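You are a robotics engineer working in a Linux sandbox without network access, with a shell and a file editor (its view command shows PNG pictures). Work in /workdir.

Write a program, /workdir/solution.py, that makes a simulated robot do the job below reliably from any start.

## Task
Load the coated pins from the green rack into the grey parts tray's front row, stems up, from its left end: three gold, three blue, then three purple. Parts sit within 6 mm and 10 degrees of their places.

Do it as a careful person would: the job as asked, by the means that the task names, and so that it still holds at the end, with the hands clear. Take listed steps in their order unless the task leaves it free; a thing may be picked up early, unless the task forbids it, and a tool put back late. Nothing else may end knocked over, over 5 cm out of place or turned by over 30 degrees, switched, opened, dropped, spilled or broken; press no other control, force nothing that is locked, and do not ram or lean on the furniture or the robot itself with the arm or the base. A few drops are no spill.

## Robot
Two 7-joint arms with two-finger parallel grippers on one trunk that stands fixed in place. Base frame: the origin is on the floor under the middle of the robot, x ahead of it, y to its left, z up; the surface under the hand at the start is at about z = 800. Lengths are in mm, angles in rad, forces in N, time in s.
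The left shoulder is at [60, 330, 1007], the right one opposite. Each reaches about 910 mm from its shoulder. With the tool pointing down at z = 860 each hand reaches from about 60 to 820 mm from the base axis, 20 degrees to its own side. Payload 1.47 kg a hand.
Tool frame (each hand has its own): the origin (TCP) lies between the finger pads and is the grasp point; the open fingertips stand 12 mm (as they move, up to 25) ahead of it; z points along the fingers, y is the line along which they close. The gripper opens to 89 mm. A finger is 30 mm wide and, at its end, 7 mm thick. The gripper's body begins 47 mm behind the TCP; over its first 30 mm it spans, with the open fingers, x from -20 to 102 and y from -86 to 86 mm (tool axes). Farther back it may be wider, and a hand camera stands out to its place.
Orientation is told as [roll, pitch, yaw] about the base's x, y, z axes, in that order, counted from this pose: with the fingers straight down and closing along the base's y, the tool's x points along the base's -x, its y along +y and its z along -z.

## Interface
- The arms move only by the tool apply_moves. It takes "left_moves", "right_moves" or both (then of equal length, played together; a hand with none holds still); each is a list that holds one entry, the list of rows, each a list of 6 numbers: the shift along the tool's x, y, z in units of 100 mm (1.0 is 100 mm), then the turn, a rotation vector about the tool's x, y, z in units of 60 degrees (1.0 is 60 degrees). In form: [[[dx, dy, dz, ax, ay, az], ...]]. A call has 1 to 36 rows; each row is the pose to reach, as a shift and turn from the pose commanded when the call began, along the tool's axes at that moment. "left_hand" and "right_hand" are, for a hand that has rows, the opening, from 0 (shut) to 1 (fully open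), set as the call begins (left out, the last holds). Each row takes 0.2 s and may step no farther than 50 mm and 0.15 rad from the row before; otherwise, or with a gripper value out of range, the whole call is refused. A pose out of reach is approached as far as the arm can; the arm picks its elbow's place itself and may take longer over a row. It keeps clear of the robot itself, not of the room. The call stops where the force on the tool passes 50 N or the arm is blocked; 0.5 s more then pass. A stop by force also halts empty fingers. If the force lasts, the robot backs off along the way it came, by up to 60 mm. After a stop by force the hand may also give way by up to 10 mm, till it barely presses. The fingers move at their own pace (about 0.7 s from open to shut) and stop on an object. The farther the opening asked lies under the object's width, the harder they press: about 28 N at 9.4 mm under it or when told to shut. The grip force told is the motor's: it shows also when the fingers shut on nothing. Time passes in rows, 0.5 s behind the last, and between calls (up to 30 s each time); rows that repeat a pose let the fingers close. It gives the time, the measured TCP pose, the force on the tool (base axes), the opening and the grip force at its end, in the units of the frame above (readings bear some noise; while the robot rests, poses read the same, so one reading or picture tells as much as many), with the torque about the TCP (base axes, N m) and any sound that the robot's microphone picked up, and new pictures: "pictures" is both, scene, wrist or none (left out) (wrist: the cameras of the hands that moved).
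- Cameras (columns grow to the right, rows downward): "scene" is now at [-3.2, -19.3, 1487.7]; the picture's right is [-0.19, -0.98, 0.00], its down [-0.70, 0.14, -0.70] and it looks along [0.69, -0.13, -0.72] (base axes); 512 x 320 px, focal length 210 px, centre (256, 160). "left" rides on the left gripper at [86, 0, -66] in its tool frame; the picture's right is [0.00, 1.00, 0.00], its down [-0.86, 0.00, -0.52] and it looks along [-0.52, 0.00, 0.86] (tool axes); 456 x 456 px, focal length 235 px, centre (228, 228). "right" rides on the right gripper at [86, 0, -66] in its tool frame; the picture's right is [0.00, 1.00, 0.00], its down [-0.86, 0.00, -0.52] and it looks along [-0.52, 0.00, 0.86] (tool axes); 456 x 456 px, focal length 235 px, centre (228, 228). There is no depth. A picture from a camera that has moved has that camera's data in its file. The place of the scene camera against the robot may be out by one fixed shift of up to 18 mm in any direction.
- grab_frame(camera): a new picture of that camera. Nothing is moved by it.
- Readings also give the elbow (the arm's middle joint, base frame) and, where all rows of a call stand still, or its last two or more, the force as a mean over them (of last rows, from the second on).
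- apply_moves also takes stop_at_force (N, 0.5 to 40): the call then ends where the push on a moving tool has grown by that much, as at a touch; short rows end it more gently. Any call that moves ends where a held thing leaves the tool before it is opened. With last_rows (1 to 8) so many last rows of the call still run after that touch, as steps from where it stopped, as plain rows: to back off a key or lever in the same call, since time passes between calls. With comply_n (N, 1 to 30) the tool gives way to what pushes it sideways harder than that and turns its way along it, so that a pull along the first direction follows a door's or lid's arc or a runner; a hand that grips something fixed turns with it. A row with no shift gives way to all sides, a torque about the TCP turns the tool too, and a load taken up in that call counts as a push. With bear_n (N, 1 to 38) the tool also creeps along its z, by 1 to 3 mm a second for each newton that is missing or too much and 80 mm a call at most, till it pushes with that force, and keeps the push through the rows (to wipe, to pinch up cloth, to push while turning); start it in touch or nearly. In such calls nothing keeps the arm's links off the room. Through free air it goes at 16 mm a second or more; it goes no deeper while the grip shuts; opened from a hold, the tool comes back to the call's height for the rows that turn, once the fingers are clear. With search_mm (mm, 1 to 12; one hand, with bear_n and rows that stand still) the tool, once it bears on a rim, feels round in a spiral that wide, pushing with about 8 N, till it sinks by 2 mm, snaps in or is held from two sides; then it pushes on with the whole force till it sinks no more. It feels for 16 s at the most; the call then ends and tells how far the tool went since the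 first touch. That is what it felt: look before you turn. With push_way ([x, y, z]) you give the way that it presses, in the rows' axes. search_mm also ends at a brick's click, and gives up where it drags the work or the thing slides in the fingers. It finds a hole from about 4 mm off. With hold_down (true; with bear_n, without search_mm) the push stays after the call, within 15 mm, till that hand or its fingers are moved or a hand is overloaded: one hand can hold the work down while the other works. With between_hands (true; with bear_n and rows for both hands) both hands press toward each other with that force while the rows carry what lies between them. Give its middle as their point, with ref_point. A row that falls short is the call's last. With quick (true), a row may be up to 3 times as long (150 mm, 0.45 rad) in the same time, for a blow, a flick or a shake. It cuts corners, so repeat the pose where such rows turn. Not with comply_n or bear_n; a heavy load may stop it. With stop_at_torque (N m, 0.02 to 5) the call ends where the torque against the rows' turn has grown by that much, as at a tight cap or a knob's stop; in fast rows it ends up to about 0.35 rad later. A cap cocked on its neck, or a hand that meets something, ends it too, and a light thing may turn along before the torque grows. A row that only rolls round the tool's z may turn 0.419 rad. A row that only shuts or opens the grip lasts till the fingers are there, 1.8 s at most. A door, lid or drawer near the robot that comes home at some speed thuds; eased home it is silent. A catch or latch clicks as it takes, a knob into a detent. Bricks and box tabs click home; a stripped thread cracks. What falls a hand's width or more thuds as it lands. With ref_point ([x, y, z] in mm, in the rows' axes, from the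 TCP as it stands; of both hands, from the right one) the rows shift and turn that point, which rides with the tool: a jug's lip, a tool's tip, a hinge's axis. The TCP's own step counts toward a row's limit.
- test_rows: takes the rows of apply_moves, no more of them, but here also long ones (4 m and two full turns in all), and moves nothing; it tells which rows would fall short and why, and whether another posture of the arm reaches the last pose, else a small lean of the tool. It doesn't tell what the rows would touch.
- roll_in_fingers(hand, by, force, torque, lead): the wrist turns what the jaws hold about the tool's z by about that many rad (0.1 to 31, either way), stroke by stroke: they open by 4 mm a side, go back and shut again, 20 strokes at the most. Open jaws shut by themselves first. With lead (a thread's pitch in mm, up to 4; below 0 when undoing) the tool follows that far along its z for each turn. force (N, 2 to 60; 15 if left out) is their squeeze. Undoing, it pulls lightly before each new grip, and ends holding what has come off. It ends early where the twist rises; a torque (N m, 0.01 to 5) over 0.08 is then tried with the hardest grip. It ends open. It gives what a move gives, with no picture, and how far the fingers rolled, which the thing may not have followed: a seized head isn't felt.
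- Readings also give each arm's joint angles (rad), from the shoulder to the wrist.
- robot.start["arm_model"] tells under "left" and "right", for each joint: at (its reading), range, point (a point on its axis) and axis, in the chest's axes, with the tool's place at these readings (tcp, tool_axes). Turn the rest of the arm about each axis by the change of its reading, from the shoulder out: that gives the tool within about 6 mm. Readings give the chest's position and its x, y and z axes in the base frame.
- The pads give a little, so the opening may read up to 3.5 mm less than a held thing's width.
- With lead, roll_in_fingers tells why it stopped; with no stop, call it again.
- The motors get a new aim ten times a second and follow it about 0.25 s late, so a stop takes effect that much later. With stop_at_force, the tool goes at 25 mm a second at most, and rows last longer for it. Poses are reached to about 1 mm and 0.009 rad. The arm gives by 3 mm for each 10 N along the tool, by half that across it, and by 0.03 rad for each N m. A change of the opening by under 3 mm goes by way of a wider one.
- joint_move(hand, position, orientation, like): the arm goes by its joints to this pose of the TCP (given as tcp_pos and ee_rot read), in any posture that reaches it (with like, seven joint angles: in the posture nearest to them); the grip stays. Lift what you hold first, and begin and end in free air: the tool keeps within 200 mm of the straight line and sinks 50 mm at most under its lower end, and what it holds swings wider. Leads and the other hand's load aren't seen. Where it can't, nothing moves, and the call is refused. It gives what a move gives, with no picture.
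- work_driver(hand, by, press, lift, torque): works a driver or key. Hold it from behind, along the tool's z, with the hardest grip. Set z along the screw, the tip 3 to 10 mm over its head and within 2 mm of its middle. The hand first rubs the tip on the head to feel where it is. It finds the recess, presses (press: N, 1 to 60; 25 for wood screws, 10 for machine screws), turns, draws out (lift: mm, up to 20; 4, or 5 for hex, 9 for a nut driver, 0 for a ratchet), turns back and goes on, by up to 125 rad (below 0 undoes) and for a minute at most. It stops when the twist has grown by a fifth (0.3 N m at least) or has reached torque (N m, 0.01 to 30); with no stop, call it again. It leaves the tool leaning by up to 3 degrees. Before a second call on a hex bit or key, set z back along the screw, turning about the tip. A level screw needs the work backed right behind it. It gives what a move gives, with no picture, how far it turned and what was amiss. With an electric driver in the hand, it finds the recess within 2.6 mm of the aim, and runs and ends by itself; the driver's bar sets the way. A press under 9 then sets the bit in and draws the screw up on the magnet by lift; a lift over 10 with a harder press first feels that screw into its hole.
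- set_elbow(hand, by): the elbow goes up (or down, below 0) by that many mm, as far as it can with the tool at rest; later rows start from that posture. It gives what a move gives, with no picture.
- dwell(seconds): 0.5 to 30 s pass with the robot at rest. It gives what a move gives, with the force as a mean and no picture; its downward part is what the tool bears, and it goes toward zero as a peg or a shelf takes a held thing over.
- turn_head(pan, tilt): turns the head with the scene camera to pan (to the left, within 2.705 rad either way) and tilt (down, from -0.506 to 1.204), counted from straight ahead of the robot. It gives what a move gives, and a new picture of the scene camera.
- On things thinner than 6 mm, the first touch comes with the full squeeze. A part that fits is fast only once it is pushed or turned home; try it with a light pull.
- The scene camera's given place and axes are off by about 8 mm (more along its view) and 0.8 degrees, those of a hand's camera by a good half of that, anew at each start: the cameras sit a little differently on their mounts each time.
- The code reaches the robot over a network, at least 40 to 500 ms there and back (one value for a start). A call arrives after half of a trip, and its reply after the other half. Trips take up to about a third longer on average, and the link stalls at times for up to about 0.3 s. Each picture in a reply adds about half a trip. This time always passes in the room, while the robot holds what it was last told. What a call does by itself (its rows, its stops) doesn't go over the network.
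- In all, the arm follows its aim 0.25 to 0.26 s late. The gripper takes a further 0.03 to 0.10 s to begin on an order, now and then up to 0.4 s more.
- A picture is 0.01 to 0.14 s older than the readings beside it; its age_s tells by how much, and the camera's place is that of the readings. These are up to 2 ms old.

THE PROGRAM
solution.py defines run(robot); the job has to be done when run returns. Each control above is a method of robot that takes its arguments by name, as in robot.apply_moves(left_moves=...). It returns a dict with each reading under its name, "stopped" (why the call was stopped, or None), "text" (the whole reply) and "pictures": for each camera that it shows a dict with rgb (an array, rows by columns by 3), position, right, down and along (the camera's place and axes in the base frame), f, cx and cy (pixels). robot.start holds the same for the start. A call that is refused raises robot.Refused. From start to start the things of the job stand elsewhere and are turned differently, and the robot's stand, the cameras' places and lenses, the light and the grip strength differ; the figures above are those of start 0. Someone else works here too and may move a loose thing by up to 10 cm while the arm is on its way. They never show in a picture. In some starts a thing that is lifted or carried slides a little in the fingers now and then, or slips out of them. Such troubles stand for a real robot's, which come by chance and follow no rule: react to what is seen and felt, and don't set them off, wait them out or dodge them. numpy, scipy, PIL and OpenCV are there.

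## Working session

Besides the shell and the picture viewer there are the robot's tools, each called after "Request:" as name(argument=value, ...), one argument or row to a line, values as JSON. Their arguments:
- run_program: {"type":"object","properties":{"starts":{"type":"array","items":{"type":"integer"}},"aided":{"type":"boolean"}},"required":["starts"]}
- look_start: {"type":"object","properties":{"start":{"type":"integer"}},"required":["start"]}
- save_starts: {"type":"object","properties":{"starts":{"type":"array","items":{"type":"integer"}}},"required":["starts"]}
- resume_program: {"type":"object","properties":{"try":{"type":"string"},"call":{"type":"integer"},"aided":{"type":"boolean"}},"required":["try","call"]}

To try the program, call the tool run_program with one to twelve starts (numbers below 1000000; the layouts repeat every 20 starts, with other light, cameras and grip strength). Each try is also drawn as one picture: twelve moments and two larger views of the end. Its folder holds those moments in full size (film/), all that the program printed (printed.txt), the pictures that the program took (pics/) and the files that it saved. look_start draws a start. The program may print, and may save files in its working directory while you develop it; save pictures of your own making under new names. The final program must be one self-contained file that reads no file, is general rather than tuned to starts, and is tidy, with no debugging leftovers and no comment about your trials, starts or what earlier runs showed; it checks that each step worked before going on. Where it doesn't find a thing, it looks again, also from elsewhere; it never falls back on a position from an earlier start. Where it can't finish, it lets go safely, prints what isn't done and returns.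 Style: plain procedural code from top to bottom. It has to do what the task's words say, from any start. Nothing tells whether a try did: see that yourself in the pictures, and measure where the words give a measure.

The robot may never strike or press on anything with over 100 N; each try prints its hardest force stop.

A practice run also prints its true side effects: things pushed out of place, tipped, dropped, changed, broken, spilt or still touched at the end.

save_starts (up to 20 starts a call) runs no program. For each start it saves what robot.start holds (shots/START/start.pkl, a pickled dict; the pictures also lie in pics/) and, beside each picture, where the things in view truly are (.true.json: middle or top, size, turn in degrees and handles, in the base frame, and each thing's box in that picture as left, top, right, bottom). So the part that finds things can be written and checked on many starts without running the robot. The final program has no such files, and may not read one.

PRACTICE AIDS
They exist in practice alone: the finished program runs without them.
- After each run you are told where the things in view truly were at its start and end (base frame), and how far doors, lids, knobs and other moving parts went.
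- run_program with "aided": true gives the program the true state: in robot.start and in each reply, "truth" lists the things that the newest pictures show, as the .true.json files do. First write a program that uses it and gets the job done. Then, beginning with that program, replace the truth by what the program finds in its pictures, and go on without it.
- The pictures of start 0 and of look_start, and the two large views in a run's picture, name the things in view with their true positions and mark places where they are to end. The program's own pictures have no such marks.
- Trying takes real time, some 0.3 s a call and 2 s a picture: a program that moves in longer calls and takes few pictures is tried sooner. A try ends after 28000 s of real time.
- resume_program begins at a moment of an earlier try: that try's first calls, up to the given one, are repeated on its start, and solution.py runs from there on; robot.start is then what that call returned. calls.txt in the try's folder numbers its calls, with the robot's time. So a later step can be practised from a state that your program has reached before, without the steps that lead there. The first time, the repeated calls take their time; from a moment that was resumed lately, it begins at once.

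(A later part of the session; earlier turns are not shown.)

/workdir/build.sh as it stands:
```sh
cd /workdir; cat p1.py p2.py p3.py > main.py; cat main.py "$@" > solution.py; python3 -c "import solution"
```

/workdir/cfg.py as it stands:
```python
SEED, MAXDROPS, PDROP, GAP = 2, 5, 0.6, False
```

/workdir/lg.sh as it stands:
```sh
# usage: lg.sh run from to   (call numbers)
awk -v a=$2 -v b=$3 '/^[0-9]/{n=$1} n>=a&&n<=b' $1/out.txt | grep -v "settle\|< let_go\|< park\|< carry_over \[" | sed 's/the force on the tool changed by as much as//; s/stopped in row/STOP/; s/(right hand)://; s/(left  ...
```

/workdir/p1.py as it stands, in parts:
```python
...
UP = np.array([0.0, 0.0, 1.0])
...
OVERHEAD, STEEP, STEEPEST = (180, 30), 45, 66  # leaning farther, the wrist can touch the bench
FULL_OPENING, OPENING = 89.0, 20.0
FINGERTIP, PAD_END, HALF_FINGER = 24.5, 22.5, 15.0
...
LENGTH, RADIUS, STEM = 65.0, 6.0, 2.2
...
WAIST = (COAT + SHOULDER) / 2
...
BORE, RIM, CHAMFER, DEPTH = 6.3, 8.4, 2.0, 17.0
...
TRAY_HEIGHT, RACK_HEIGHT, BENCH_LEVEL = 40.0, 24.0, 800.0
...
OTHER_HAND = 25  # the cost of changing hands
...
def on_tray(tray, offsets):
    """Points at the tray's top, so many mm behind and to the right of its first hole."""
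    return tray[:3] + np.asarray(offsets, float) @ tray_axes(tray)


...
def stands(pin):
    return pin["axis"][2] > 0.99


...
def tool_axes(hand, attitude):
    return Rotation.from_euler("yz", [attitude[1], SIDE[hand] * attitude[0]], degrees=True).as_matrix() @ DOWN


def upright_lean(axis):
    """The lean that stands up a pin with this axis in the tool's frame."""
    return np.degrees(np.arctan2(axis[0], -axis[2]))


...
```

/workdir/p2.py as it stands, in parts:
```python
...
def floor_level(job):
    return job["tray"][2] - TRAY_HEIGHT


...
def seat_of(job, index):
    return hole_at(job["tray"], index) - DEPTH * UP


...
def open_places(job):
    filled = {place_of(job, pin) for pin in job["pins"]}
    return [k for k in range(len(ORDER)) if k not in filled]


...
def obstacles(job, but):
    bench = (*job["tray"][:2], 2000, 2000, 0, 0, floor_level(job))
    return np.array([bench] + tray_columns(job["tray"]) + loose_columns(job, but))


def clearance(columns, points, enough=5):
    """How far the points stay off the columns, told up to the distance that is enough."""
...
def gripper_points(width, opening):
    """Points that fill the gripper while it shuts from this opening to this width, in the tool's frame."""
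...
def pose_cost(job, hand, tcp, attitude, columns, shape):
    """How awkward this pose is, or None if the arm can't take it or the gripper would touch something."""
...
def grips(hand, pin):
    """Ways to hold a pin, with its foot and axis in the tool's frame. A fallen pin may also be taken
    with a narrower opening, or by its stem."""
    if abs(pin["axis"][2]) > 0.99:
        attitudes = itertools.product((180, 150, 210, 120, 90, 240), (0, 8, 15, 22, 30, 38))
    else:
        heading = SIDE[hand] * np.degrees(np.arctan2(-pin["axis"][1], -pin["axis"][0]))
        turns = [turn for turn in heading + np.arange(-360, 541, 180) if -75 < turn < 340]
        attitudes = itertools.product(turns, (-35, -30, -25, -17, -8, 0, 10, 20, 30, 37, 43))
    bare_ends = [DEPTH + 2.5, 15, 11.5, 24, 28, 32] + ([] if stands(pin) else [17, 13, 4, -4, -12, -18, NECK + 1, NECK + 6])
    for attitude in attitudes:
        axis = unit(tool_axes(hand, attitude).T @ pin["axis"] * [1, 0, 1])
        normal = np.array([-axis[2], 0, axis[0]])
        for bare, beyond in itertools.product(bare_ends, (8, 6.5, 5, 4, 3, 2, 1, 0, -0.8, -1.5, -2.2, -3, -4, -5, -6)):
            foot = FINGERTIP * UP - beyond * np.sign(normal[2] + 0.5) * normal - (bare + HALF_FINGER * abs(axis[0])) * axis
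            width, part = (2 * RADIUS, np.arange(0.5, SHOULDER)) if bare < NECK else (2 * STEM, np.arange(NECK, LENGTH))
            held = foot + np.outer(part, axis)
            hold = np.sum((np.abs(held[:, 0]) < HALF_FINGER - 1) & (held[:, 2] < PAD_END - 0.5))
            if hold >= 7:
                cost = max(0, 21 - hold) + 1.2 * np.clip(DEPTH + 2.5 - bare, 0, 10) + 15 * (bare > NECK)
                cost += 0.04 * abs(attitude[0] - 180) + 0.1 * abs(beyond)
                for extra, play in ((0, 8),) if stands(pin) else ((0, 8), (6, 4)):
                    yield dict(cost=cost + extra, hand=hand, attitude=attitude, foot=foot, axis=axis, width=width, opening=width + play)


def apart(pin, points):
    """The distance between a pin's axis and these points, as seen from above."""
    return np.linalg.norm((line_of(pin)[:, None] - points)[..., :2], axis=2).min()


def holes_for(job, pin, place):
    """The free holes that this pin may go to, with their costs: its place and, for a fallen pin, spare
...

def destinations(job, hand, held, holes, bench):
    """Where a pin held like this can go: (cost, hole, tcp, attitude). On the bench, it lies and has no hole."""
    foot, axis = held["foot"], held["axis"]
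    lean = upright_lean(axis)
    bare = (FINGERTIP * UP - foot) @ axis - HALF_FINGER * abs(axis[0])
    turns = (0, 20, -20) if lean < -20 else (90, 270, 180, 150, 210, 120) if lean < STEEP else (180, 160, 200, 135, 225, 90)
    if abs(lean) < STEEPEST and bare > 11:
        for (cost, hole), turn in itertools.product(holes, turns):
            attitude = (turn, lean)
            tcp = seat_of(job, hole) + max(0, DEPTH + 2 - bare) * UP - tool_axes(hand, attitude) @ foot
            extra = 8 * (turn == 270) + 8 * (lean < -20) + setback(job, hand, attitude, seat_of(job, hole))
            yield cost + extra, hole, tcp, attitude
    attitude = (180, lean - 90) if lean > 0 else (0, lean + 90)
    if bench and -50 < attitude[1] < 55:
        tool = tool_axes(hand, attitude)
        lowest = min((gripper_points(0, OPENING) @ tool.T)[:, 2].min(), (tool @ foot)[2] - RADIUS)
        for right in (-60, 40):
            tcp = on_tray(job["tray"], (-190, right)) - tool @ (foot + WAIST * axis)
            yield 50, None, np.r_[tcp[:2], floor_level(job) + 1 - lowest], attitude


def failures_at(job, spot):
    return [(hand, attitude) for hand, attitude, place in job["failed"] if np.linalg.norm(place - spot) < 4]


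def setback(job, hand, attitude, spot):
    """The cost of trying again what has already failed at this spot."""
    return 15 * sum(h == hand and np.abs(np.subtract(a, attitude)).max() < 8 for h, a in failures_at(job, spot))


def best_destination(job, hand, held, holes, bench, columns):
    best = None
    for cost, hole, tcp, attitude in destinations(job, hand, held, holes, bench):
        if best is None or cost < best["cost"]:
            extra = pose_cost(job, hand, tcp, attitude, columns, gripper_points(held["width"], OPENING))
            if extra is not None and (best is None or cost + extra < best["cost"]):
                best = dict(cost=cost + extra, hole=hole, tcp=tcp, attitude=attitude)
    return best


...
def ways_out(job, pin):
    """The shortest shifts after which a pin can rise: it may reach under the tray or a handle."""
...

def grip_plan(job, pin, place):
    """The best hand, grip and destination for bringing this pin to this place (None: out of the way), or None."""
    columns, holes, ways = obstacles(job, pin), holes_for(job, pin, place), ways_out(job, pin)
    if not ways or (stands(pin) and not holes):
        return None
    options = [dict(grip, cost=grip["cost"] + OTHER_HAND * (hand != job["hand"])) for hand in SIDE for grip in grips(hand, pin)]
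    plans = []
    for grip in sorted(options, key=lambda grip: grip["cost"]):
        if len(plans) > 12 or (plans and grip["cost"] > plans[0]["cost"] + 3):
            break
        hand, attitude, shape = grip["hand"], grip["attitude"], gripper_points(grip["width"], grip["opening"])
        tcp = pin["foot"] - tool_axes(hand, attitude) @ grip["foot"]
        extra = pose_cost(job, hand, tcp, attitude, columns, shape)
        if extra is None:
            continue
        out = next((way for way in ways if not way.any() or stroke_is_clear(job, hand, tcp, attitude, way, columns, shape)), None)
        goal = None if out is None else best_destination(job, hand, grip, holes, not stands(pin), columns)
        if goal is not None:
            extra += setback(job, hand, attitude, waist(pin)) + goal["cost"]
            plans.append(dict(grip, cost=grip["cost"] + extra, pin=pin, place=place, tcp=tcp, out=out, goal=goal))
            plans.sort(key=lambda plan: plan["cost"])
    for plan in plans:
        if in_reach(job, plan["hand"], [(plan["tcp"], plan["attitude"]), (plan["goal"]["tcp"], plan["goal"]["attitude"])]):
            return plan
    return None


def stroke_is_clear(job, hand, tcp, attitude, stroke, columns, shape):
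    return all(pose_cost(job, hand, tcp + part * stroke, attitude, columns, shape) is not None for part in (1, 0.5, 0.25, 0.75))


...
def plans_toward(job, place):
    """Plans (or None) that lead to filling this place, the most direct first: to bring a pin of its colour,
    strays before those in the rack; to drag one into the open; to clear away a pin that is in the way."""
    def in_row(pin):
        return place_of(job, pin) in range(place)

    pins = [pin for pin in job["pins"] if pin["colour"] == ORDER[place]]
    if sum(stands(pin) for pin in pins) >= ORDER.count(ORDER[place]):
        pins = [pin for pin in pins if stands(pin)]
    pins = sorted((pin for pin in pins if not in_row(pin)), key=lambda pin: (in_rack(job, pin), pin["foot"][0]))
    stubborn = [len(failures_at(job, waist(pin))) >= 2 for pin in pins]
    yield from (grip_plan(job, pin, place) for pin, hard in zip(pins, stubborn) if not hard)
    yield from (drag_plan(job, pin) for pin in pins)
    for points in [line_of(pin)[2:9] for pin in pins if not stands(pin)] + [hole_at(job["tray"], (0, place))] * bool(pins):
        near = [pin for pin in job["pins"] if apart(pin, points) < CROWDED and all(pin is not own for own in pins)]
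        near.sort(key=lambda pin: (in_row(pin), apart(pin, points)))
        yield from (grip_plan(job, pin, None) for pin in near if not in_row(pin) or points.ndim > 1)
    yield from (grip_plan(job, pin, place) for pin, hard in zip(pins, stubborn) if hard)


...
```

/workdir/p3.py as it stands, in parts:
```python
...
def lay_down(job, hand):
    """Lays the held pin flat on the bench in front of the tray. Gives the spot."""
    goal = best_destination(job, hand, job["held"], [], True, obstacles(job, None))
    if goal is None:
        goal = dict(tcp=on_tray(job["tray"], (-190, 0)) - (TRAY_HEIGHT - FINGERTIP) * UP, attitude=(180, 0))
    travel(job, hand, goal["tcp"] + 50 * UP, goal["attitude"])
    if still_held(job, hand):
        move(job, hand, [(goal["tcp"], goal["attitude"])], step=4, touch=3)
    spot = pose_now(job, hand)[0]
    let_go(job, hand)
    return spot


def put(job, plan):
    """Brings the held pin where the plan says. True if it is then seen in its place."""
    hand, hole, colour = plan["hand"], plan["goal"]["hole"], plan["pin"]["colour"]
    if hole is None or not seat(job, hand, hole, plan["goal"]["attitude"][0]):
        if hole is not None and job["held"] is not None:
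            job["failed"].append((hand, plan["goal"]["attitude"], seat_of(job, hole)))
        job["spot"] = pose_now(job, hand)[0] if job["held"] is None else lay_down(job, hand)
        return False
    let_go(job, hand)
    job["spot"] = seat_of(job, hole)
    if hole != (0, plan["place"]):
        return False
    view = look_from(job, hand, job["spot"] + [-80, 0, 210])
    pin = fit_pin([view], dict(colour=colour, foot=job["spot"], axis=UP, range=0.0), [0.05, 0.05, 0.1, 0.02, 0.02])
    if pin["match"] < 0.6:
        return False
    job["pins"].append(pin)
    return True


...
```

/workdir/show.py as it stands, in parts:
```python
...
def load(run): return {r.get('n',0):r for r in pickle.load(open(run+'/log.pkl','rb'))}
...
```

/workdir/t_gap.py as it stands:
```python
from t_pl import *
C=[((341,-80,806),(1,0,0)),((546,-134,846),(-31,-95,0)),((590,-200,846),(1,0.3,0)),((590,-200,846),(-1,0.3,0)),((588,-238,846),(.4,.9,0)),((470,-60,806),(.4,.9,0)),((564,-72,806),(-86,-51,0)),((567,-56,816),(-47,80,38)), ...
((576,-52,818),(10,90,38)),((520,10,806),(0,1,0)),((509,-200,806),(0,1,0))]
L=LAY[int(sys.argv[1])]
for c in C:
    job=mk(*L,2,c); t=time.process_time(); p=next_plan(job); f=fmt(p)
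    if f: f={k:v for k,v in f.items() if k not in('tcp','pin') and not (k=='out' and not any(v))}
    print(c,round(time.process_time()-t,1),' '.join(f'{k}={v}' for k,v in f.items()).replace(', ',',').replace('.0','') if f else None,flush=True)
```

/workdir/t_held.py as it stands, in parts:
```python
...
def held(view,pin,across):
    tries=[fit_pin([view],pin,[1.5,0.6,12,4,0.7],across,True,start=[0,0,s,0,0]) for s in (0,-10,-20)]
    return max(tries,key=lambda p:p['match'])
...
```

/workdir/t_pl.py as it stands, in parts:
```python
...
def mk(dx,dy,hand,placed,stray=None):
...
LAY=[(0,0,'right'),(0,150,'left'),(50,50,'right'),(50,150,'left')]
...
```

```bash
cd /workdir; cat > t_dbg.py <<'E'
from t_pl import *
c=eval(sys.argv[1])
job=mk(*LAY[0],2,c); pin=job['pins'][-1]
columns=obstacles(job,pin); holes=holes_for(job,pin,2)
for g in grips('right',pin):
    lean=upright_lean(g['axis'])
    if abs(lean)>=STEEPEST or g['opening']<g['width']+6: continue
    tool=tool_axes('right',g['attitude']); tcp=pin['foot']-tool@g['foot']; shape=gripper_points(g['width'],g['opening'])
    cl=clearance(columns,shape@tool.T+tcp)
    if cl<-0.5: continue
    bare=(FINGERTIP*UP-g['foot'])@g['axis']-HALF_FINGER*abs(g['axis'][0])
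    pc=pose_cost(job,'right',tcp,g['attitude'],columns,shape)
    d=best_destination(job,'right',g,holes,False,columns)
    print(np.round(g['attitude']),round(lean),'bare',round(bare,1),'cost',round(g['cost'],1),'cl',round(cl,2),pc,d and (round(d['cost'],1),d['hole'],np.round(d['attitude'])))
E
python3 t_dbg.py "((341,-80,806),(1,0,0))" | head -50
```

```text
[ 0. 30.] -60 bare 11.5 cost 30.0 cl 0.0 None None
[ 0. 30.] -60 bare 13.0 cost 29.2 cl 0.0 None None
[ 0. 30.] -60 bare 4.0 cost 33.4 cl 0.0 None None
[ 0. 30.] -60 bare -4.0 cost 33.4 cl 0.0 None None
[ 0. 30.] -60 bare -12.0 cost 33.4 cl 0.0 None None
[ 0. 30.] -60 bare -18.0 cost 33.4 cl 0.0 None None
[ 0. 37.] -53 bare 15.0 cost 26.9 cl -0.03 None (np.float64(28.0), (0, 4), array([  0., -53.]))
[ 0. 37.] -53 bare 11.5 cost 31.1 cl -0.03 None (np.float64(28.0), (0, 4), array([  0., -53.]))
[ 0. 37.] -53 bare 13.0 cost 29.3 cl -0.03 None (np.float64(28.0), (0, 4), array([  0., -53.]))
[ 0. 37.] -53 bare 4.0 cost 33.5 cl -0.03 None None
[ 0. 37.] -53 bare -4.0 cost 33.5 cl -0.03 None None
[ 0. 37.] -53 bare -12.0 cost 33.5 cl -0.03 None None
[ 0. 37.] -53 bare -18.0 cost 33.5 cl -0.03 None None
[ 0. 43.] -47 bare 15.0 cost 27.0 cl -0.23 None (np.float64(28.0), (0, 4), array([  0., -47.]))
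[ 0. 43.] -47 bare 11.5 cost 30.2 cl -0.23 None (np.float64(28.0), (0, 4), array([  0., -47.]))
[ 0. 43.] -47 bare 13.0 cost 29.4 cl -0.23 None (np.float64(28.0), (0, 4), array([  0., -47.]))
[ 0. 43.] -47 bare 4.0 cost 33.6 cl -0.23 None None
[ 0. 43.] -47 bare -4.0 cost 33.6 cl -0.23 None None
[ 0. 43.] -47 bare -12.0 cost 33.6 cl -0.23 None None
[ 0. 43.] -47 bare -18.0 cost 33.6 cl -0.23 None None
[180. -35.] 55 bare 15.0 cost 19.6 cl -0.4 None (np.float64(0.0), (0, 2), array([90., 55.]))
[180. -35.] 55 bare 11.5 cost 22.8 cl -0.4 None (np.float64(0.0), (0, 2), array([90., 55.]))
[180. -35.] 55 bare 11.5 cost 23.9 cl 0.4 0.0 (np.float64(0.0), (0, 2), array([90., 55.]))
[180. -35.] 55 bare 13.0 cost 21.0 cl -0.4 None (np.float64(0.0), (0, 2), array([90., 55.]))
[180. -35.] 55 bare 4.0 cost 25.2 cl -0.4 None None
[180. -35.] 55 bare -4.0 cost 25.2 cl -0.4 None None
[180. -35.] 55 bare -12.0 cost 25.2 cl -0.4 None None
[180. -35.] 55 bare -18.0 cost 25.2 cl -0.4 None None
[180. -30.] 60 bare 11.5 cost 22.8 cl 0.0 None (np.float64(0.0), (0, 2), array([90., 60.]))
[180. -30.] 60 bare 13.0 cost 22.0 cl 0.0 None (np.float64(0.0), (0, 2), array([90., 60.]))
[180. -30.] 60 bare 4.0 cost 26.2 cl 0.0 None None
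[180. -30.] 60 bare -4.0 cost 26.2 cl 0.0 None None
[180. -30.] 60 bare -12.0 cost 26.2 cl 0.0 None None
[180. -30.] 60 bare -18.0 cost 26.2 cl 0.0 None None
[180. -25.] 65 bare 15.0 cost 19.4 cl -0.34 None (np.float64(0.0), (0, 2), array([90., 65.]))
[180. -25.] 65 bare 11.5 cost 20.6 cl -0.34 None (np.float64(0.0), (0, 2), array([90., 65.]))
[180. -25.] 65 bare 11.5 cost 23.7 cl 0.46 0.0 (np.float64(0.0), (0, 2), array([135.,  65.]))
[180. -25.] 65 bare 13.0 cost 19.8 cl -0.34 None (np.float64(0.0), (0, 2), array([90., 65.]))
[180. -25.] 65 bare 13.0 cost 20.9 cl 0.46 0.0 (np.float64(0.0), (0, 2), array([135.,  65.]))
[180. -25.] 65 bare 4.0 cost 24.0 cl -0.34 None None
[180. -25.] 65 bare 4.0 cost 25.1 cl 0.46 0.0 None
[180. -25.] 65 bare -4.0 cost 24.0 cl -0.34 None None
[180. -25.] 65 bare -4.0 cost 25.1 cl 0.46 0.0 None
[180. -25.] 65 bare -12.0 cost 24.0 cl -0.34 None None
[180. -25.] 65 bare -12.0 cost 25.1 cl 0.46 0.0 None
[180. -25.] 65 bare -18.0 cost 24.0 cl -0.34 None None
[180. -25.] 65 bare -18.0 cost 25.1 cl 0.46 0.0 None
```

```bash
cd /workdir; python3 - <<'E'
s=open('p2.py').read()
old=s[s.index('def destinations('):s.index('def failures_at')]
new='''def open_bench(job):
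    """Spots in front of the tray where a pin can be laid down and taken anew."""
    return on_tray(job["tray"], [(-190, -60), (-190, 40)])


def destinations(job, hand, held, holes):
    """Where a pin held like this can go: (cost, hole, tcp, attitude). With holes None, flat on the open bench."""
    foot, axis = held["foot"], held["axis"]
    lean = upright_lean(axis)
    bare = (FINGERTIP * UP - foot) @ axis - HALF_FINGER * abs(axis[0])
    if holes is None:
        attitude = (180, lean - 90) if lean > 0 else (0, lean + 90)
        tool = tool_axes(hand, attitude)
        lowest = min((gripper_points(0, OPENING) @ tool.T)[:, 2].min(), (tool @ foot)[2] - RADIUS)
        for spot in open_bench(job) if -50 < attitude[1] < 55 else ():
            yield 0, None, np.r_[(spot - tool @ (foot + WAIST * axis))[:2], floor_level(job) + 1 - lowest], attitude
    elif abs(lean) < STEEPEST and bare > 11:
        turns = (0, 20, -20) if lean < -20 else (90, 270, 180, 150, 210, 120) if lean < STEEP else (180, 160, 200, 135, 225, 90)
        for (cost, hole), turn in itertools.product(holes, turns):
            attitude = (turn, lean)
            tcp = seat_of(job, hole) + max(0, DEPTH + 2 - bare) * UP - tool_axes(hand, attitude) @ foot
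            extra = 8 * (turn == 270) + 8 * (lean < -20) + setback(job, hand, attitude, seat_of(job, hole))
            yield cost + extra, hole, tcp, attitude


'''
s=s.replace(old,new)
s=s.replace('def best_destination(job, hand, held, holes, bench, columns):','def best_destination(job, hand, held, holes, columns):')
s=s.replace('in destinations(job, hand, held, holes, bench):','in destinations(job, hand, held, holes):')
s=s.replace('''def grip_plan(job, pin, place):
    """The best hand, grip and destination for bringing this pin to this place (None: out of the way), or None."""
    columns, holes, ways = obstacles(job, pin), holes_for(job, pin, place), ways_out(job, pin)
    if not ways or (stands(pin) and not holes):
        return None
''','''def grip_plan(job, pin, holes):
    """The best hand, grip and destination for bringing this pin to one of these holes, or None."""
    columns, ways = obstacles(job, pin), ways_out(job, pin)
    if not ways or holes == []:
        return None
''')
s=s.replace('best_destination(job, hand, grip, holes, not stands(pin), columns)','best_destination(job, hand, grip, holes, columns)')
s=s.replace('pin=pin, place=place, tcp=tcp, out=out','pin=pin, tcp=tcp, out=out')
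s=s.replace('''def stroke_is_clear(''','''def grip_plans(job, pin, place):
    """Plans (or None) that bring this pin toward this place, a fallen one by way of the open bench if need be."""
    yield grip_plan(job, pin, holes_for(job, pin, place))
    if not stands(pin) and apart(pin, open_bench(job)) > 20:
        yield grip_plan(job, pin, None)


def stroke_is_clear(''')
s=s.replace('''    yield from (grip_plan(job, pin, place) for pin, hard in zip(pins, stubborn) if not hard)
''','''    yield from (plan for pin, hard in zip(pins, stubborn) if not hard for plan in grip_plans(job, pin, place))
''')
s=s.replace('''        yield from (grip_plan(job, pin, None) for pin in near if not in_row(pin) or points.ndim > 1)
    yield from (grip_plan(job, pin, place) for pin, hard in zip(pins, stubborn) if hard)
''','''        yield from (plan for pin in near if not in_row(pin) or points.ndim > 1 for plan in grip_plans(job, pin, None))
    yield from (plan for pin, hard in zip(pins, stubborn) if hard for plan in grip_plans(job, pin, place))
''')
s=s.replace('''        for bare, beyond in itertools.product(bare_ends, (8, 6.5, 5, 4, 3, 2, 1, 0, -0.8, -1.5, -2.2, -3, -4, -5, -6)):''','''        grazing = RADIUS - 0.3 - HALF_FINGER * abs(axis[2])
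        for bare, beyond in itertools.product(bare_ends, (grazing, 8, 6.5, 5, 4, 3, 2, 1, 0, -1, -2, -3, -4, -6)):''')
s=s.replace('''([] if stands(pin) else [17, 13, 4,''','''([] if stands(pin) else [17, 13.5, 4,''')
open('p2.py','w').write(s)
s=open('p3.py').read()
s=s.replace('best_destination(job, hand, job["held"], [], True, obstacles(job, None))','best_destination(job, hand, job["held"], None, obstacles(job, None))')
s=s.replace('goal = dict(tcp=on_tray(job["tray"], (-190, 0)) - (TRAY_HEIGHT - FINGERTIP) * UP, attitude=(180, 0))','goal = dict(tcp=open_bench(job).mean(0) - (TRAY_HEIGHT - FINGERTIP) * UP, attitude=(180, 0))')
s=s.replace('''    if hole != (0, plan["place"]):
''','''    if hole != (0, open_places(job)[0]):
''')
open('p3.py','w').write(s)
E
grep -n '"place"' p2.py p3.py | grep -v view; sh build.sh devtail.py; python3 t_gap.py 0
```

```text
((341, -80, 806), (1, 0, 0)) 15.8 cost=20.3 hand=right attitude=[180,-25] foot=[-24.3,0,36.5] width=12 opening=20 goal=((0,2),[135,65])
((546, -134, 846), (-31, -95, 0)) 17.6 cost=15.2 hand=right attitude=[108.1,0] foot=[19,0,21.5] width=12 opening=20 goal=(None,[0,0])
((590, -200, 846), (1, 0.3, 0)) 18.9 cost=1 hand=right attitude=[163.3,0] foot=[-34.5,0,21.5] width=12 opening=20 goal=(None,[180,0])
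((590, -200, 846), (-1, 0.3, 0)) 12.7 cost=26.8 hand=right attitude=[16.7,-25] foot=[-24.3,0,36.5] width=12 opening=20 goal=((0,2),[135,65])
((588, -238, 846), (0.4, 0.9, 0)) 12.8 cost=22.9 hand=right attitude=[114,-25] foot=[-24.3,0,36.5] width=12 opening=20 goal=((0,2),[135,65])
((470, -60, 806), (0.4, 0.9, 0)) 14.0 cost=22.9 hand=right attitude=[114,-25] foot=[-24.3,0,36.5] width=12 opening=20 goal=((0,2),[135,65])
((564, -72, 806), (-86, -51, 0)) 27.5 hand=right attitude=[59.3,0] stroke=[-31.7,4.5,0] shift=[-26.6,-4.2,0]
((567, -56, 816), (-47, 80, 38)) 45.7 cost=29.5 hand=right attitude=[59.6,-8] foot=[-22.8,0,37.8] width=12 opening=20 out=[-75,0,0] goal=((0,2),[90,60])
((560, -47, 806), (-88, 46, 0)) 35.2 hand=right attitude=[117.6,0] stroke=[-89.4,1.6,0] shift=[-80.2,19.3,0]
((591, -38, 806), (1, 0.02, 0)) 22.7 hand=right attitude=[90,0] stroke=[-80,-1.6,0] shift=[-80,-1.6,0]
((576, -38, 806), (1, 0.02, 0)) 23.5 hand=right attitude=[90,0] stroke=[-80,-1.6,0] shift=[-80,-1.6,0]
((545, -88, 806), (0.5, 1, 0)) 20.2 cost=32.2 hand=right attitude=[116.6,10] foot=[-67.9,0,10.5] width=4.4 opening=12.4 out=[-45,0,0] goal=(None,[180,10])
((562, -88, 806), (-1, 1, 0)) 25.8 None
((524, -75, 806), (1, 1, 0)) 29.8 hand=right attitude=[90,0] stroke=[-56.6,-56.6,0] shift=[-56.6,-56.6,0]
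((576, -52, 818), (10, 90, 38)) 15.1 cost=15.7 hand=right attitude=[96.3,-8] foot=[-27.7,0,36.4] width=12 opening=20 out=[-65,0,0] goal=((0,2),[90,59])
((520, 10, 806), (0, 1, 0)) 28.4 hand=right attitude=[180,0] stroke=[0,80,0] shift=[0,80,0]
((509, -200, 806), (0, 1, 0)) 22.4 hand=right attitude=[180,0] stroke=[-0,-80,0] shift=[-0,-80,0]
```

```bash
cd /workdir; python3 - <<'E'
s=open('p2.py').read()
s=s.replace('''def destinations(job, hand, held, holes):''','''def bare_end(held):
    """How far a held pin's foot stands out beyond the fingers."""
    return (FINGERTIP * UP - held["foot"]) @ held["axis"] - HALF_FINGER * abs(held["axis"][0])


def can_seat(held):
    return abs(upright_lean(held["axis"])) < STEEPEST and bare_end(held) > 11


def destinations(job, hand, held, holes):''')
s=s.replace('''    bare = (FINGERTIP * UP - foot) @ axis - HALF_FINGER * abs(axis[0])
    if holes is None:''','''    if holes is None:''')
s=s.replace('''    elif abs(lean) < STEEPEST and bare > 11:
''','''    elif can_seat(held):
''')
s=s.replace('max(0, DEPTH + 2 - bare) * UP','max(0, DEPTH + 2 - bare_end(held)) * UP')
s=s.replace('''    options = [dict(grip, cost=grip["cost"] + OTHER_HAND * (hand != job["hand"])) for hand in SIDE for grip in grips(hand, pin)]
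''','''    options = [dict(grip, cost=grip["cost"] + OTHER_HAND * (hand != job["hand"]))
               for hand in SIDE for grip in grips(hand, pin) if holes is None or can_seat(grip)]
''')
open('p2.py','w').write(s)
E
sh build.sh devtail.py droptail.py cfg.py; python3 t_gap.py 1 | cut -c1-200
```

```text
((341, -80, 806), (1, 0, 0)) 1.9 cost=20.3 hand=left attitude=[180,-25] foot=[-24.3,0,36.5] width=12 opening=20 goal=((0,2),[225,65])
((546, -134, 846), (-31, -95, 0)) 5.4 cost=15.2 hand=left attitude=[251.9,0] foot=[19,0,21.5] width=12 opening=20 goal=(None,[0,0])
((590, -200, 846), (1, 0.3, 0)) 1.8 cost=1 hand=left attitude=[196.7,0] foot=[-34.5,0,21.5] width=12 opening=20 goal=(None,[180,0])
((590, -200, 846), (-1, 0.3, 0)) 3.4 cost=28.1 hand=left attitude=[-16.7,-25] foot=[-24.3,0,36.5] width=12 opening=20 goal=((0,2),[225,65])
((588, -238, 846), (0.4, 0.9, 0)) 2.0 cost=22.9 hand=left attitude=[246,-25] foot=[-24.3,0,36.5] width=12 opening=20 goal=((0,2),[225,65])
((470, -60, 806), (0.4, 0.9, 0)) 2.0 cost=22.9 hand=left attitude=[246,-25] foot=[-24.3,0,36.5] width=12 opening=20 goal=((0,2),[225,65])
((564, -72, 806), (-86, -51, 0)) 20.4 hand=left attitude=[120.7,0] stroke=[-31.7,4.5,0] shift=[-26.6,-4.2,0]
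((567, -56, 816), (-47, 80, 38)) 26.3 cost=56.4 hand=right attitude=[59.6,-8] foot=[-22.8,0,37.8] width=12 opening=20 out=[-75,0,0] goal=((0,2),[90,60])
((560, -47, 806), (-88, 46, 0)) 19.5 hand=left attitude=[242.4,0] stroke=[-89.4,1.6,0] shift=[-80.2,19.3,0]
((591, -38, 806), (1, 0.02, 0)) 7.9 hand=left attitude=[270,0] stroke=[-80,-1.6,0] shift=[-80,-1.6,0]
((576, -38, 806), (1, 0.02, 0)) 8.4 hand=left attitude=[270,0] stroke=[-80,-1.6,0] shift=[-80,-1.6,0]
((545, -88, 806), (0.5, 1, 0)) 5.9 cost=32.2 hand=left attitude=[243.4,10] foot=[-67.9,0,10.5] width=4.4 opening=12.4 out=[-45,0,0] goal=(None,[180,10])
((562, -88, 806), (-1, 1, 0)) 8.0 None
((524, -75, 806), (1, 1, 0)) 11.1 hand=left attitude=[90,0] stroke=[-56.6,-56.6,0] shift=[-56.6,-56.6,0]
((576, -52, 818), (10, 90, 38)) 2.6 cost=35.7 hand=left attitude=[263.7,-8] foot=[-27.7,0,36.4] width=12 opening=20 out=[-65,0,0] goal=((0,4),[180,59])
((520, 10, 806), (0, 1, 0)) 8.4 hand=left attitude=[180,0] stroke=[0,80,0] shift=[0,80,0]
((509, -200, 806), (0, 1, 0)) 9.4 hand=left attitude=[180,0] stroke=[-0,-80,0] shift=[-0,-80,0]
```

Request:
run_program(
  starts=[0,1,2,3],
  aided=true,
)

```text
start 0: the program ran to its end; ended at 836 s after 273 calls; force stops 0; side effects: none; picture: runs/024_start0/film.png
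truly, at the start (base frame, mm): coated pin middle [612.0, 21.0, 840.0], turned -90.0 degrees; coated pin middle [544.0, 21.0, 840.0], turned -90.0 degrees; coated pin middle [680.0, 21.0, 840.0], turned -90.0 degrees; coated pin middle [578.0, 21.0, 840.0], turned -90.0 degrees; coated pin middle [646.0, 21.0, 840.0], turned -90.0 degrees; coated pin middle [544.0, -13.0, 840.0], turned -90.0 degrees; coated pin middle [578.0, -13.0, 840.0], turned -90.0 degrees; coated pin middle [646.0, -13.0, 840.0], turned -90.0 degrees; coated pin middle [612.0, -13.0, 840.0], turned -90.0 degrees; parts tray middle [660.0, -256.0, 820.0], turned -89.0 degrees; pin rack middle [615.0, 120.0, 812.0], turned -90.0 degrees; steel pin middle [724.0, -260.0, 855.0], turned -171.0 degrees; steel pin middle [724.0, -281.0, 855.0], turned -134.0 degrees; steel pin middle [723.0, -240.0, 855.0], turned 152.0 degrees; steel pin middle [723.0, -220.0, 855.0], turned 115.0 degrees; steel pin middle [723.0, -199.0, 855.0], turned 78.0 degrees
truly, at the end (base frame, mm): coated pin middle [531.0, -163.0, 855.0], turned -1.0 degrees; coated pin middle [531.0, -142.0, 855.0], turned 124.0 degrees; coated pin middle [531.0, -183.0, 855.0], turned -1.0 degrees; coated pin middle [531.0, -223.0, 855.0], turned 0.0 degrees; coated pin middle [532.0, -243.0, 855.0], turned -33.0 degrees; coated pin middle [532.0, -203.0, 855.0], turned 102.0 degrees; coated pin middle [532.0, -264.0, 855.0], turned -1.0 degrees; coated pin middle [533.0, -305.0, 855.0], turned 20.0 degrees; coated pin middle [533.0, -283.0, 855.0], turned -56.0 degrees
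All nine pins are seen in their places.

start 1: the program ran to its end; ended at 541 s after 168 calls; force stops 0; side effects: none; picture: runs/024_start1/film.png
truly, at the start (base frame, mm): coated pin middle [612.0, 171.0, 840.0], turned -90.0 degrees; coated pin middle [544.0, 171.0, 840.0], turned -90.0 degrees; coated pin middle [680.0, 171.0, 840.0], turned -90.0 degrees; coated pin middle [578.0, 171.0, 840.0], turned -90.0 degrees; coated pin middle [646.0, 171.0, 840.0], turned -90.0 degrees; coated pin middle [544.0, 137.0, 840.0], turned -90.0 degrees; coated pin middle [578.0, 137.0, 840.0], turned -90.0 degrees; coated pin middle [646.0, 137.0, 840.0], turned -90.0 degrees; coated pin middle [612.0, 137.0, 840.0], turned -90.0 degrees; parts tray middle [660.0, -106.0, 820.0], turned -89.0 degrees; pin rack middle [615.0, 270.0, 812.0], turned -90.0 degrees; steel pin middle [724.0, -110.0, 855.0], turned -171.0 degrees; steel pin middle [723.0, -90.0, 855.0], turned 152.0 degrees; steel pin middle [724.0, -131.0, 855.0], turned -134.0 degrees; steel pin middle [723.0, -70.0, 855.0], turned 115.0 degrees; steel pin middle [723.0, -49.0, 855.0], turned 78.0 degrees
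truly, at the end (base frame, mm): coated pin middle [531.0, -11.0, 855.0], turned 159.0 degrees; coated pin middle [530.0, 9.0, 855.0], turned -179.0 degrees; coated pin middle [531.0, -32.0, 855.0], turned 180.0 degrees; coated pin middle [607.0, 86.0, 806.0], turned 137.0 degrees; coated pin middle [532.0, -72.0, 855.0], turned 180.0 degrees; coated pin middle [531.0, -52.0, 855.0], turned -11.0 degrees; coated pin middle [578.0, 137.0, 840.0], turned -84.0 degrees; coated pin middle [646.0, 137.0, 840.0], turned -90.0 degrees; coated pin middle [594.0, 10.0, 855.0], turned -180.0 degrees; pin rack middle [615.0, 270.0, 812.0], turned -90.0 degrees
Not done, as a call was refused (dev: no plan). Still open, counted from the left: place 6 (blue), place 7 (purple), place 8 (purple), place 9 (purple)

start 2: the program ran to its end; ended at 746 s after 238 calls; force stops 0; side effects: none; picture: runs/024_start2/film.png
truly, at the start (base frame, mm): coated pin middle [662.0, 71.0, 840.0], turned -90.0 degrees; coated pin middle [594.0, 71.0, 840.0], turned -90.0 degrees; coated pin middle [730.0, 71.0, 840.0], turned -90.0 degrees; coated pin middle [628.0, 71.0, 840.0], turned -90.0 degrees; coated pin middle [696.0, 71.0, 840.0], turned -90.0 degrees; coated pin middle [594.0, 37.0, 840.0], turned -90.0 degrees; coated pin middle [628.0, 37.0, 840.0], turned -90.0 degrees; coated pin middle [696.0, 37.0, 840.0], turned -90.0 degrees; coated pin middle [662.0, 37.0, 840.0], turned -90.0 degrees; parts tray middle [710.0, -206.0, 820.0], turned -89.0 degrees; steel pin middle [773.0, -170.0, 855.0], turned 115.0 degrees; steel pin middle [773.0, -149.0, 855.0], turned 78.0 degrees; steel pin middle [773.0, -190.0, 855.0], turned 152.0 degrees; steel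 pin middle [772.0, -129.0, 855.0], turned 41.0 degrees; steel pin middle [774.0, -210.0, 855.0], turned -171.0 degrees; pin rack middle [665.0, 170.0, 812.0], turned -90.0 degrees
truly, at the end (base frame, mm): coated pin middle [580.0, -112.0, 855.0], turned 0.0 degrees; coated pin middle [580.0, -92.0, 855.0], turned 80.0 degrees; coated pin middle [581.0, -132.0, 855.0], turned -11.0 degrees; coated pin middle [582.0, -174.0, 855.0], turned 10.0 degrees; coated pin middle [582.0, -193.0, 855.0], turned 0.0 degrees; coated pin middle [582.0, -152.0, 855.0], turned -146.0 degrees; coated pin middle [582.0, -214.0, 855.0], turned 121.0 degrees; coated pin middle [583.0, -254.0, 855.0], turned 0.0 degrees; coated pin middle [583.0, -234.0, 855.0], turned -18.0 degrees
truly, parts that move: wash gun trigger turns from 0 (shut) to 14 (open) degrees: -0 at the start, -0 to -0 on the way, -0 at the end
All nine pins are seen in their places.

start 3: the program ran to its end; ended at 802 s after 237 calls; force stops 0; side effects: none; picture: runs/024_start3/film.png
truly, at the start (base frame, mm): coated pin middle [662.0, 171.0, 840.0], turned -90.0 degrees; coated pin middle [594.0, 171.0, 840.0], turned -90.0 degrees; coated pin middle [730.0, 171.0, 840.0], turned -90.0 degrees; coated pin middle [628.0, 171.0, 840.0], turned -90.0 degrees; coated pin middle [696.0, 171.0, 840.0], turned -90.0 degrees; coated pin middle [594.0, 137.0, 840.0], turned -90.0 degrees; coated pin middle [628.0, 137.0, 840.0], turned -90.0 degrees; coated pin middle [696.0, 137.0, 840.0], turned -90.0 degrees; coated pin middle [662.0, 137.0, 840.0], turned -90.0 degrees; parts tray middle [710.0, -106.0, 820.0], turned -89.0 degrees
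truly, at the end (base frame, mm): coated pin middle [580.0, 9.0, 855.0], turned -90.0 degrees; coated pin middle [581.0, -32.0, 855.0], turned -38.0 degrees; coated pin middle [582.0, -12.0, 855.0], turned 180.0 degrees; coated pin middle [583.0, -53.0, 855.0], turned -33.0 degrees; coated pin middle [582.0, -72.0, 855.0], turned 180.0 degrees; coated pin middle [644.0, 10.0, 855.0], turned -93.0 degrees; coated pin middle [695.0, 137.0, 840.0], turned -90.0 degrees; coated pin middle [661.0, 137.0, 840.0], turned -90.0 degrees
Not done, as a call was refused (dev: no plan). Still open, counted from the left: place 6 (blue), place 7 (purple), place 8 (purple), place 9 (purple)
```

```bash
cd /workdir; python3 sm.py 024; grep TRUTH runs/024_*/out.txt
```

```text
024_start0 273 
   19 DROP at [570.4,-141.5,920.7] 16 25 seatX22 g[543.4,-143.1,845.1][-99.9,4.9,-0.0]0.86 plan(34.25,r,(0 0)) E W 
   80 DROP at [578.8,-177.6,921.3] 16 24 seatX83 b[565.6,-210.9,846.4][-40.8,-91.3,-0.0]0.92 plan(23.86,r,(0 3)) STOP98:nd): the arm was blocked; the commanded pose is   STOP99:d): the arm was blocked; the commanded pose is n  STOP100:d): the arm was blocked; the commanded pose is n  lay105 putX105 b[340.1,-84.6,805.6][100.0,-0.9,-0.0]0.80 plan(20.28,r,(0 3)) E 
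   146 DROP at [589.4,-173.0,919.5] 11 25 seatX149 b[629.1,-176.0,845.6][99.8,6.1,-0.0]0.83 lay169 putX169 b[339.6,-82.3,805.6][100.0,-0.2,-0.0]0.78 plan(20.27,r,(0 5)) 
   210 DROP at [576.7,-253.6,920.9] 18 24 seatX213 p[581.9,-216.4,847.8][15.4,98.8,0.0]0.89 plan(24.25,r,(0 7)) E 
   245 DROP at [587.2,-191.4,920.4] 10 24 seatX248 nostray
024_start1 168 
   30 DROP at [579.2,-11.3,920.9] 11 25 seatX33 nostray 
   71 DROP at [540.2,139.8,860.0] 0 24 seatX74 b[568.9,144.6,830.4][60.1,79.9,-0.0]0.90 plan(17.52,l,None) lay91 putX91 b[339.5,64.8,805.0][100.0,0.4,-0.0]0.75 plan(20.27,l,(0 3)) E 
   121 DROP at [574.1,110.3,920.0] 4 26 seatX124 b[608.2,86.1,805.0][66.1,75.1,-0.0]0.87 putX155 b[608.1,86.0,805.0][66.2,75.0,0.0]0.91 NOPLAN166
024_start2 238 
   19 DROP at [621.0,-11.9,920.0] 5 26 seatX22 g[579.2,-19.4,805.4][-97.2,-23.5,0.0]0.88 plan(31.46,r,None) lay39 putX39 g[389.0,-35.8,805.4][100.0,0.3,-0.0]0.79 plan(20.27,r,(0 0)) plan(15.43,r,(0 2)) 
   79 DROP at [621.3,-132.8,910.5] 19 25 seatX82 g[584.3,-152.1,846.2][-48.5,-87.5,0.0]0.86 plan(23.96,r,(0 2)) 
   111 DROP at [633.8,-108.3,920.0] 9 25 seatX114 b[669.4,-140.1,846.1][30.1,-95.4,-0.0]0.91 plan(23.06,r,(0 3)) plan(14.28,r,(0 5)) 
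   169 DROP at [602.2,-216.4,921.0] 21 25 seatX172 nostray 
   198 DROP at [643.6,-74.6,918.5] 6 24 seatX201 nostray
024_start3 237 
   18 DROP at [590.5,173.1,891.4] 1 25 seatX21 g[641.4,154.9,830.2][100.0,1.7,-0.0]0.86 putX64 g[641.0,155.2,829.8][100.0,0.9,-0.0]0.88 putX83 g[641.1,155.4,830.1][100.0,0.9,-0.0]0.89 lay100 putX100 g[389.5,60.8,805.6][100.0,0.7,-0.0]0.78 plan(20.28,l,(0 2)) E 
   130 DROP at [622.6,-28.3,919.8] 7 19 seatX133 b[650.4,-53.4,845.6][79.8,-60.2,-0.0]0.83 lay150 putX150 b[389.5,65.2,805.6][100.0,0.7,-0.0]0.81 plan(20.28,l,(0 3)) E 
   180 DROP at [593.4,140.5,889.4] 1 23 seatX183 E E nostray NOPLAN235
runs/024_start1/out.txt:TRUTH (((607.0 86.0 806.0) 90))
runs/024_start3/out.txt:TRUTH (((650.0 50.0 806.0) 90))
```

```bash
cd /workdir; sh lg.sh runs/024_start0 88 106 330; python3 - <<'E'
import pickle,numpy as np
L=pickle.load(open('/workdir/runs/024_start0/log.pkl','rb'))
for r in L[1:]:
    if 92<=r['n']<=104: print(r['n'],r['right_joint angles'],r['right_elbow'],r['right_tcp_pos'],np.degrees(r['right_ee_rot']).round(), r['stopped'])
print(L[0]['arm_model']['right'])
E
```

```text
88 survey_rack/survey r t 254.2 [475.1,-66.0,934.4] F [0.4,0.3,-0.7] op 19.9 0.0  
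  < survey g[530.7,-141.3,855.1]0.83 g[531.1,-161.6,855.1]0.82 g[531.5,-182.0,855.1]0.87 b[645.7,20.9,840.5]0.95 b[577.7,21.0,841.2]0.94 p[645.7,-13.1,840.2]0.78 p[611.9,-13.2,840.3]0.76 p[577.9,-13.1,840.1]0.74
  < survey_rack (True ((611.54 3.61 35.0 85.0 1.57) (614.54 119.61 63.0 38.0 1.57)))
89 search/survey r t 263.9 [497.3,-185.2,940.8] F [0.7,-0.1,-0.9] op 19.9 0.1  
90 search/survey r t 265.8 [438.7,-115.7,934.4] F [0.7,-0.3,0.7] op 19.9 0.0  
91 search/survey r t 268.1 [437.7,-256.1,935.1] F [0.1,-0.1,0.5] op 19.9 0.0  
  < survey b[645.7,20.9,840.5]0.95 b[577.7,21.0,841.2]0.94 p[645.7,-13.1,840.2]0.78 p[611.9,-13.2,840.3]0.76 p[577.9,-13.1,840.1]0.74 g[530.7,-141.5,855.0]0.70 g[531.0,-161.7,855.0]0.79 g[531.3,-182.0,855.0]0.81 b[565.6,-210.9,846.4][-40.8,-91.3,-0.0]0.92
  < search None
  < next_plan {cost=23.86 hand=right attitude=(294.06 -30) foot=[-22.4,0.0,38.6] axis=[0.9,-0.0,-0.5] width=12.0 opening=20.0 tcp=[563.0,-216.6,868.6] out=[0.0,0.0,0.0] goal={cost=0.0 hole=(0 3) tcp=[531.8,-224.5,866.8] attitude=(90 60.0)}}
93 take r t 285.9 [562.9,-216.7,923.4] F [0.8,-0.1,-0.2] op 19.9 0.0  
94 take r t 289.7 [563.9,-216.2,869.5] F [0.6,-0.1,0.7] op 19.9 0.1 STOP 14   
95 take r t 290.8 [563.8,-216.2,869.5] F [-0.7,-0.9,0.2] op 11.8 28.2  
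96 take r t 292.8 [563.6,-216.7,891.7] F [0.1,-0.2,-0.8] op 11.8 28.4  
  < take (True {colour=blue width=12.0 foot=[-21.6,0.0,39.0] axis=[0.9,0.0,-0.5]})
97 seat/carry_over r t 297.5 [549.0,-220.6,1069.9] F [0.2,0.3,-0.1] op 11.8 27.4  
98 seat/carry_over r t 301.8 [531.8,-224.5,1069.4] F [0.5,-1.1,-0.3] op 11.8 28.3 STOP 19  the arm was blocked; the commanded pose is  
99 seat/carry_over r t 302.9 [531.0,-222.8,1069.8] F [-0.7,1.3,-0.6] op 11.8 28.0 STOP 3  the arm was blocked; the commanded pose is n 
100 seat/carry_over r t 303.9 [529.8,-221.7,1071.0] F [-0.1,-0.2,0.5] op 11.8 27.8 STOP 3  the arm was blocked; the commanded pose is n 
  < carry_over None
  < seat False
101 put/lay_down r t 308.5 [344.2,-84.2,1071.0] F [0.6,0.1,-0.6] op 11.8 28.0  
102 put/lay_down r t 310.5 [342.9,-84.4,879.1] F [-0.1,0.5,-0.3] op 11.8 28.3  
103 put/lay_down r t 314.1 [345.1,-84.4,829.4] F [0.1,-0.7,-0.2] op 11.4 27.5 STOP 14   
104 lay_down/let_go r t 315.2 [345.1,-84.3,829.4] F [0.4,0.4,-0.9] op 19.6 0.1  
105 lay_down/let_go r t 317.0 [344.7,-84.1,879.2] F [-0.2,-0.4,0.6] op 19.6 0.1  
  < lay_down [345.1,-84.4,829.4]
  < put (False 0.81)
106 locate_tray r t 320.2 [501.3,-210.3,989.4] F [0.6,-0.2,-1.0] op 19.6 0.0  
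  < locate_tray (True [530.7,-141.8,839.6] 1.0)
93 [-2.054, -0.133, 2.105, 2.182, 0.834, 0.817, 1.497] [130.5, -294.4, 1291.4] [562.9, -216.7, 923.4] [  0. -30.  66.] None
94 [-2.115, -0.297, 2.162, 2.199, 1.075, 0.808, 1.297] [155.9, -255.5, 1280.3] [563.9, -216.2, 869.5] [ -0. -30.  66.] stopped in row 14 (right hand): the force on the tool changed by as much as was asked; the commanded pose now lies on the row's line, as far along as the tool got
95 [-2.115, -0.297, 2.162, 2.201, 1.075, 0.808, 1.297] [156.4, -255.4, 1281.6] [563.8, -216.2, 869.5] [ -0. -30.  66.] None
96 [-2.063, -0.237, 2.108, 2.196, 0.988, 0.813, 1.368] [144.9, -266.2, 1288.9] [563.6, -216.7, 891.7] [ -0. -30.  66.] None
97 [-1.815, 0.063, 2.112, 1.817, -0.168, 1.237, 0.766] [105.3, -332.8, 1301.3] [549.0, -220.6, 1069.9] [ -0.   9. 156.] None
98 [-1.433, 1.396, 1.887, 2.065, -0.494, 1.066, -0.935] [149.7, -605.3, 1073.6] [531.8, -224.5, 1069.4] [  0.  58. -95.] stopped in row 19 (right hand): the arm was blocked; the commanded pose is now the measured one
99 [-1.424, 1.398, 1.888, 2.056, -0.489, 1.08, -0.948] [151.6, -606.4, 1074.7] [531.0, -222.8, 1069.8] [  0.  58. -93.] stopped in row 3 (right hand): the arm was blocked; the commanded pose is now the measured one
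100 [-1.415, 1.401, 1.89, 2.047, -0.482, 1.094, -0.956] [156.6, -602.6, 1072.0] [529.8, -221.7, 1071.0] [  0.  58. -93.] stopped in row 3 (right hand): the arm was blocked; the commanded pose is now the measured one
101 [-1.58, -0.023, 2.098, 1.73, 0.279, 1.854, 0.529] [105.2, -296.1, 1300.0] [344.2, -84.2, 1071.0] [  -0.  -30. -180.] None
102 [-1.66, -0.257, 2.161, 2.112, 0.445, 1.4, 0.271] [112.5, -232.2, 1281.0] [342.9, -84.4, 879.1] [  -0.  -30. -180.] None
103 [-1.724, -0.382, 2.229, 2.14, 0.546, 1.316, 0.175] [121.2, -197.7, 1266.6] [345.1, -84.4, 829.4] [  -0.  -30. -180.] stopped in row 14 (right hand): the force on the tool changed by as much as was asked; the commanded pose now lies on the row's line, as far along as the tool got
104 [-1.724, -0.382, 2.229, 2.14, 0.546, 1.316, 0.175] [121.2, -197.7, 1266.6] [345.1, -84.3, 829.4] [  -0.  -30. -180.] None
{'at': [1.57603, -0.69813, -0.90722, 1.84569, -0.53983, 1.74498, -2.44346], 'range': [[-3.05433, 3.05433], [-2.02458, 2.05949], [-3.05433, 3.05433], [-0.05236, 3.15905], [-3.05433, 3.05433], [-1.65806, 3.10669], [-3.05433, 3.05433]], 'point': [[60.0, -330.0, 0.0], [60.0, -330.0, 0.0], [61.0, -518.3, 224.5], [102.2, -493.3, 245.2], [377.6, -314.6, 370.0], [377.6, -314.6, 370.0], [435.8, -265.8, 273.0]], 'axis': [[0.0, 0.0, 1.0], [-1.0, -0.0052, 0.0], [0.0033, -0.6427, 0.7661], [-0.619, 0.6003, 0.5064], [0.755, 0.6325, 0.1731], [-0.6422, 0.7665, 0.0002], [-0.0003, 0.0, -1.0]], 'slides': [False, False, False, False, False, False, False], 'tcp': [435.7, -265.8, 123.2], 'tool_axes': [[-1.0, 0.0008, 0.0003], [0.0008, 1.0, 0.0], [-0.0003, 0.0, -1.0]]}
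```

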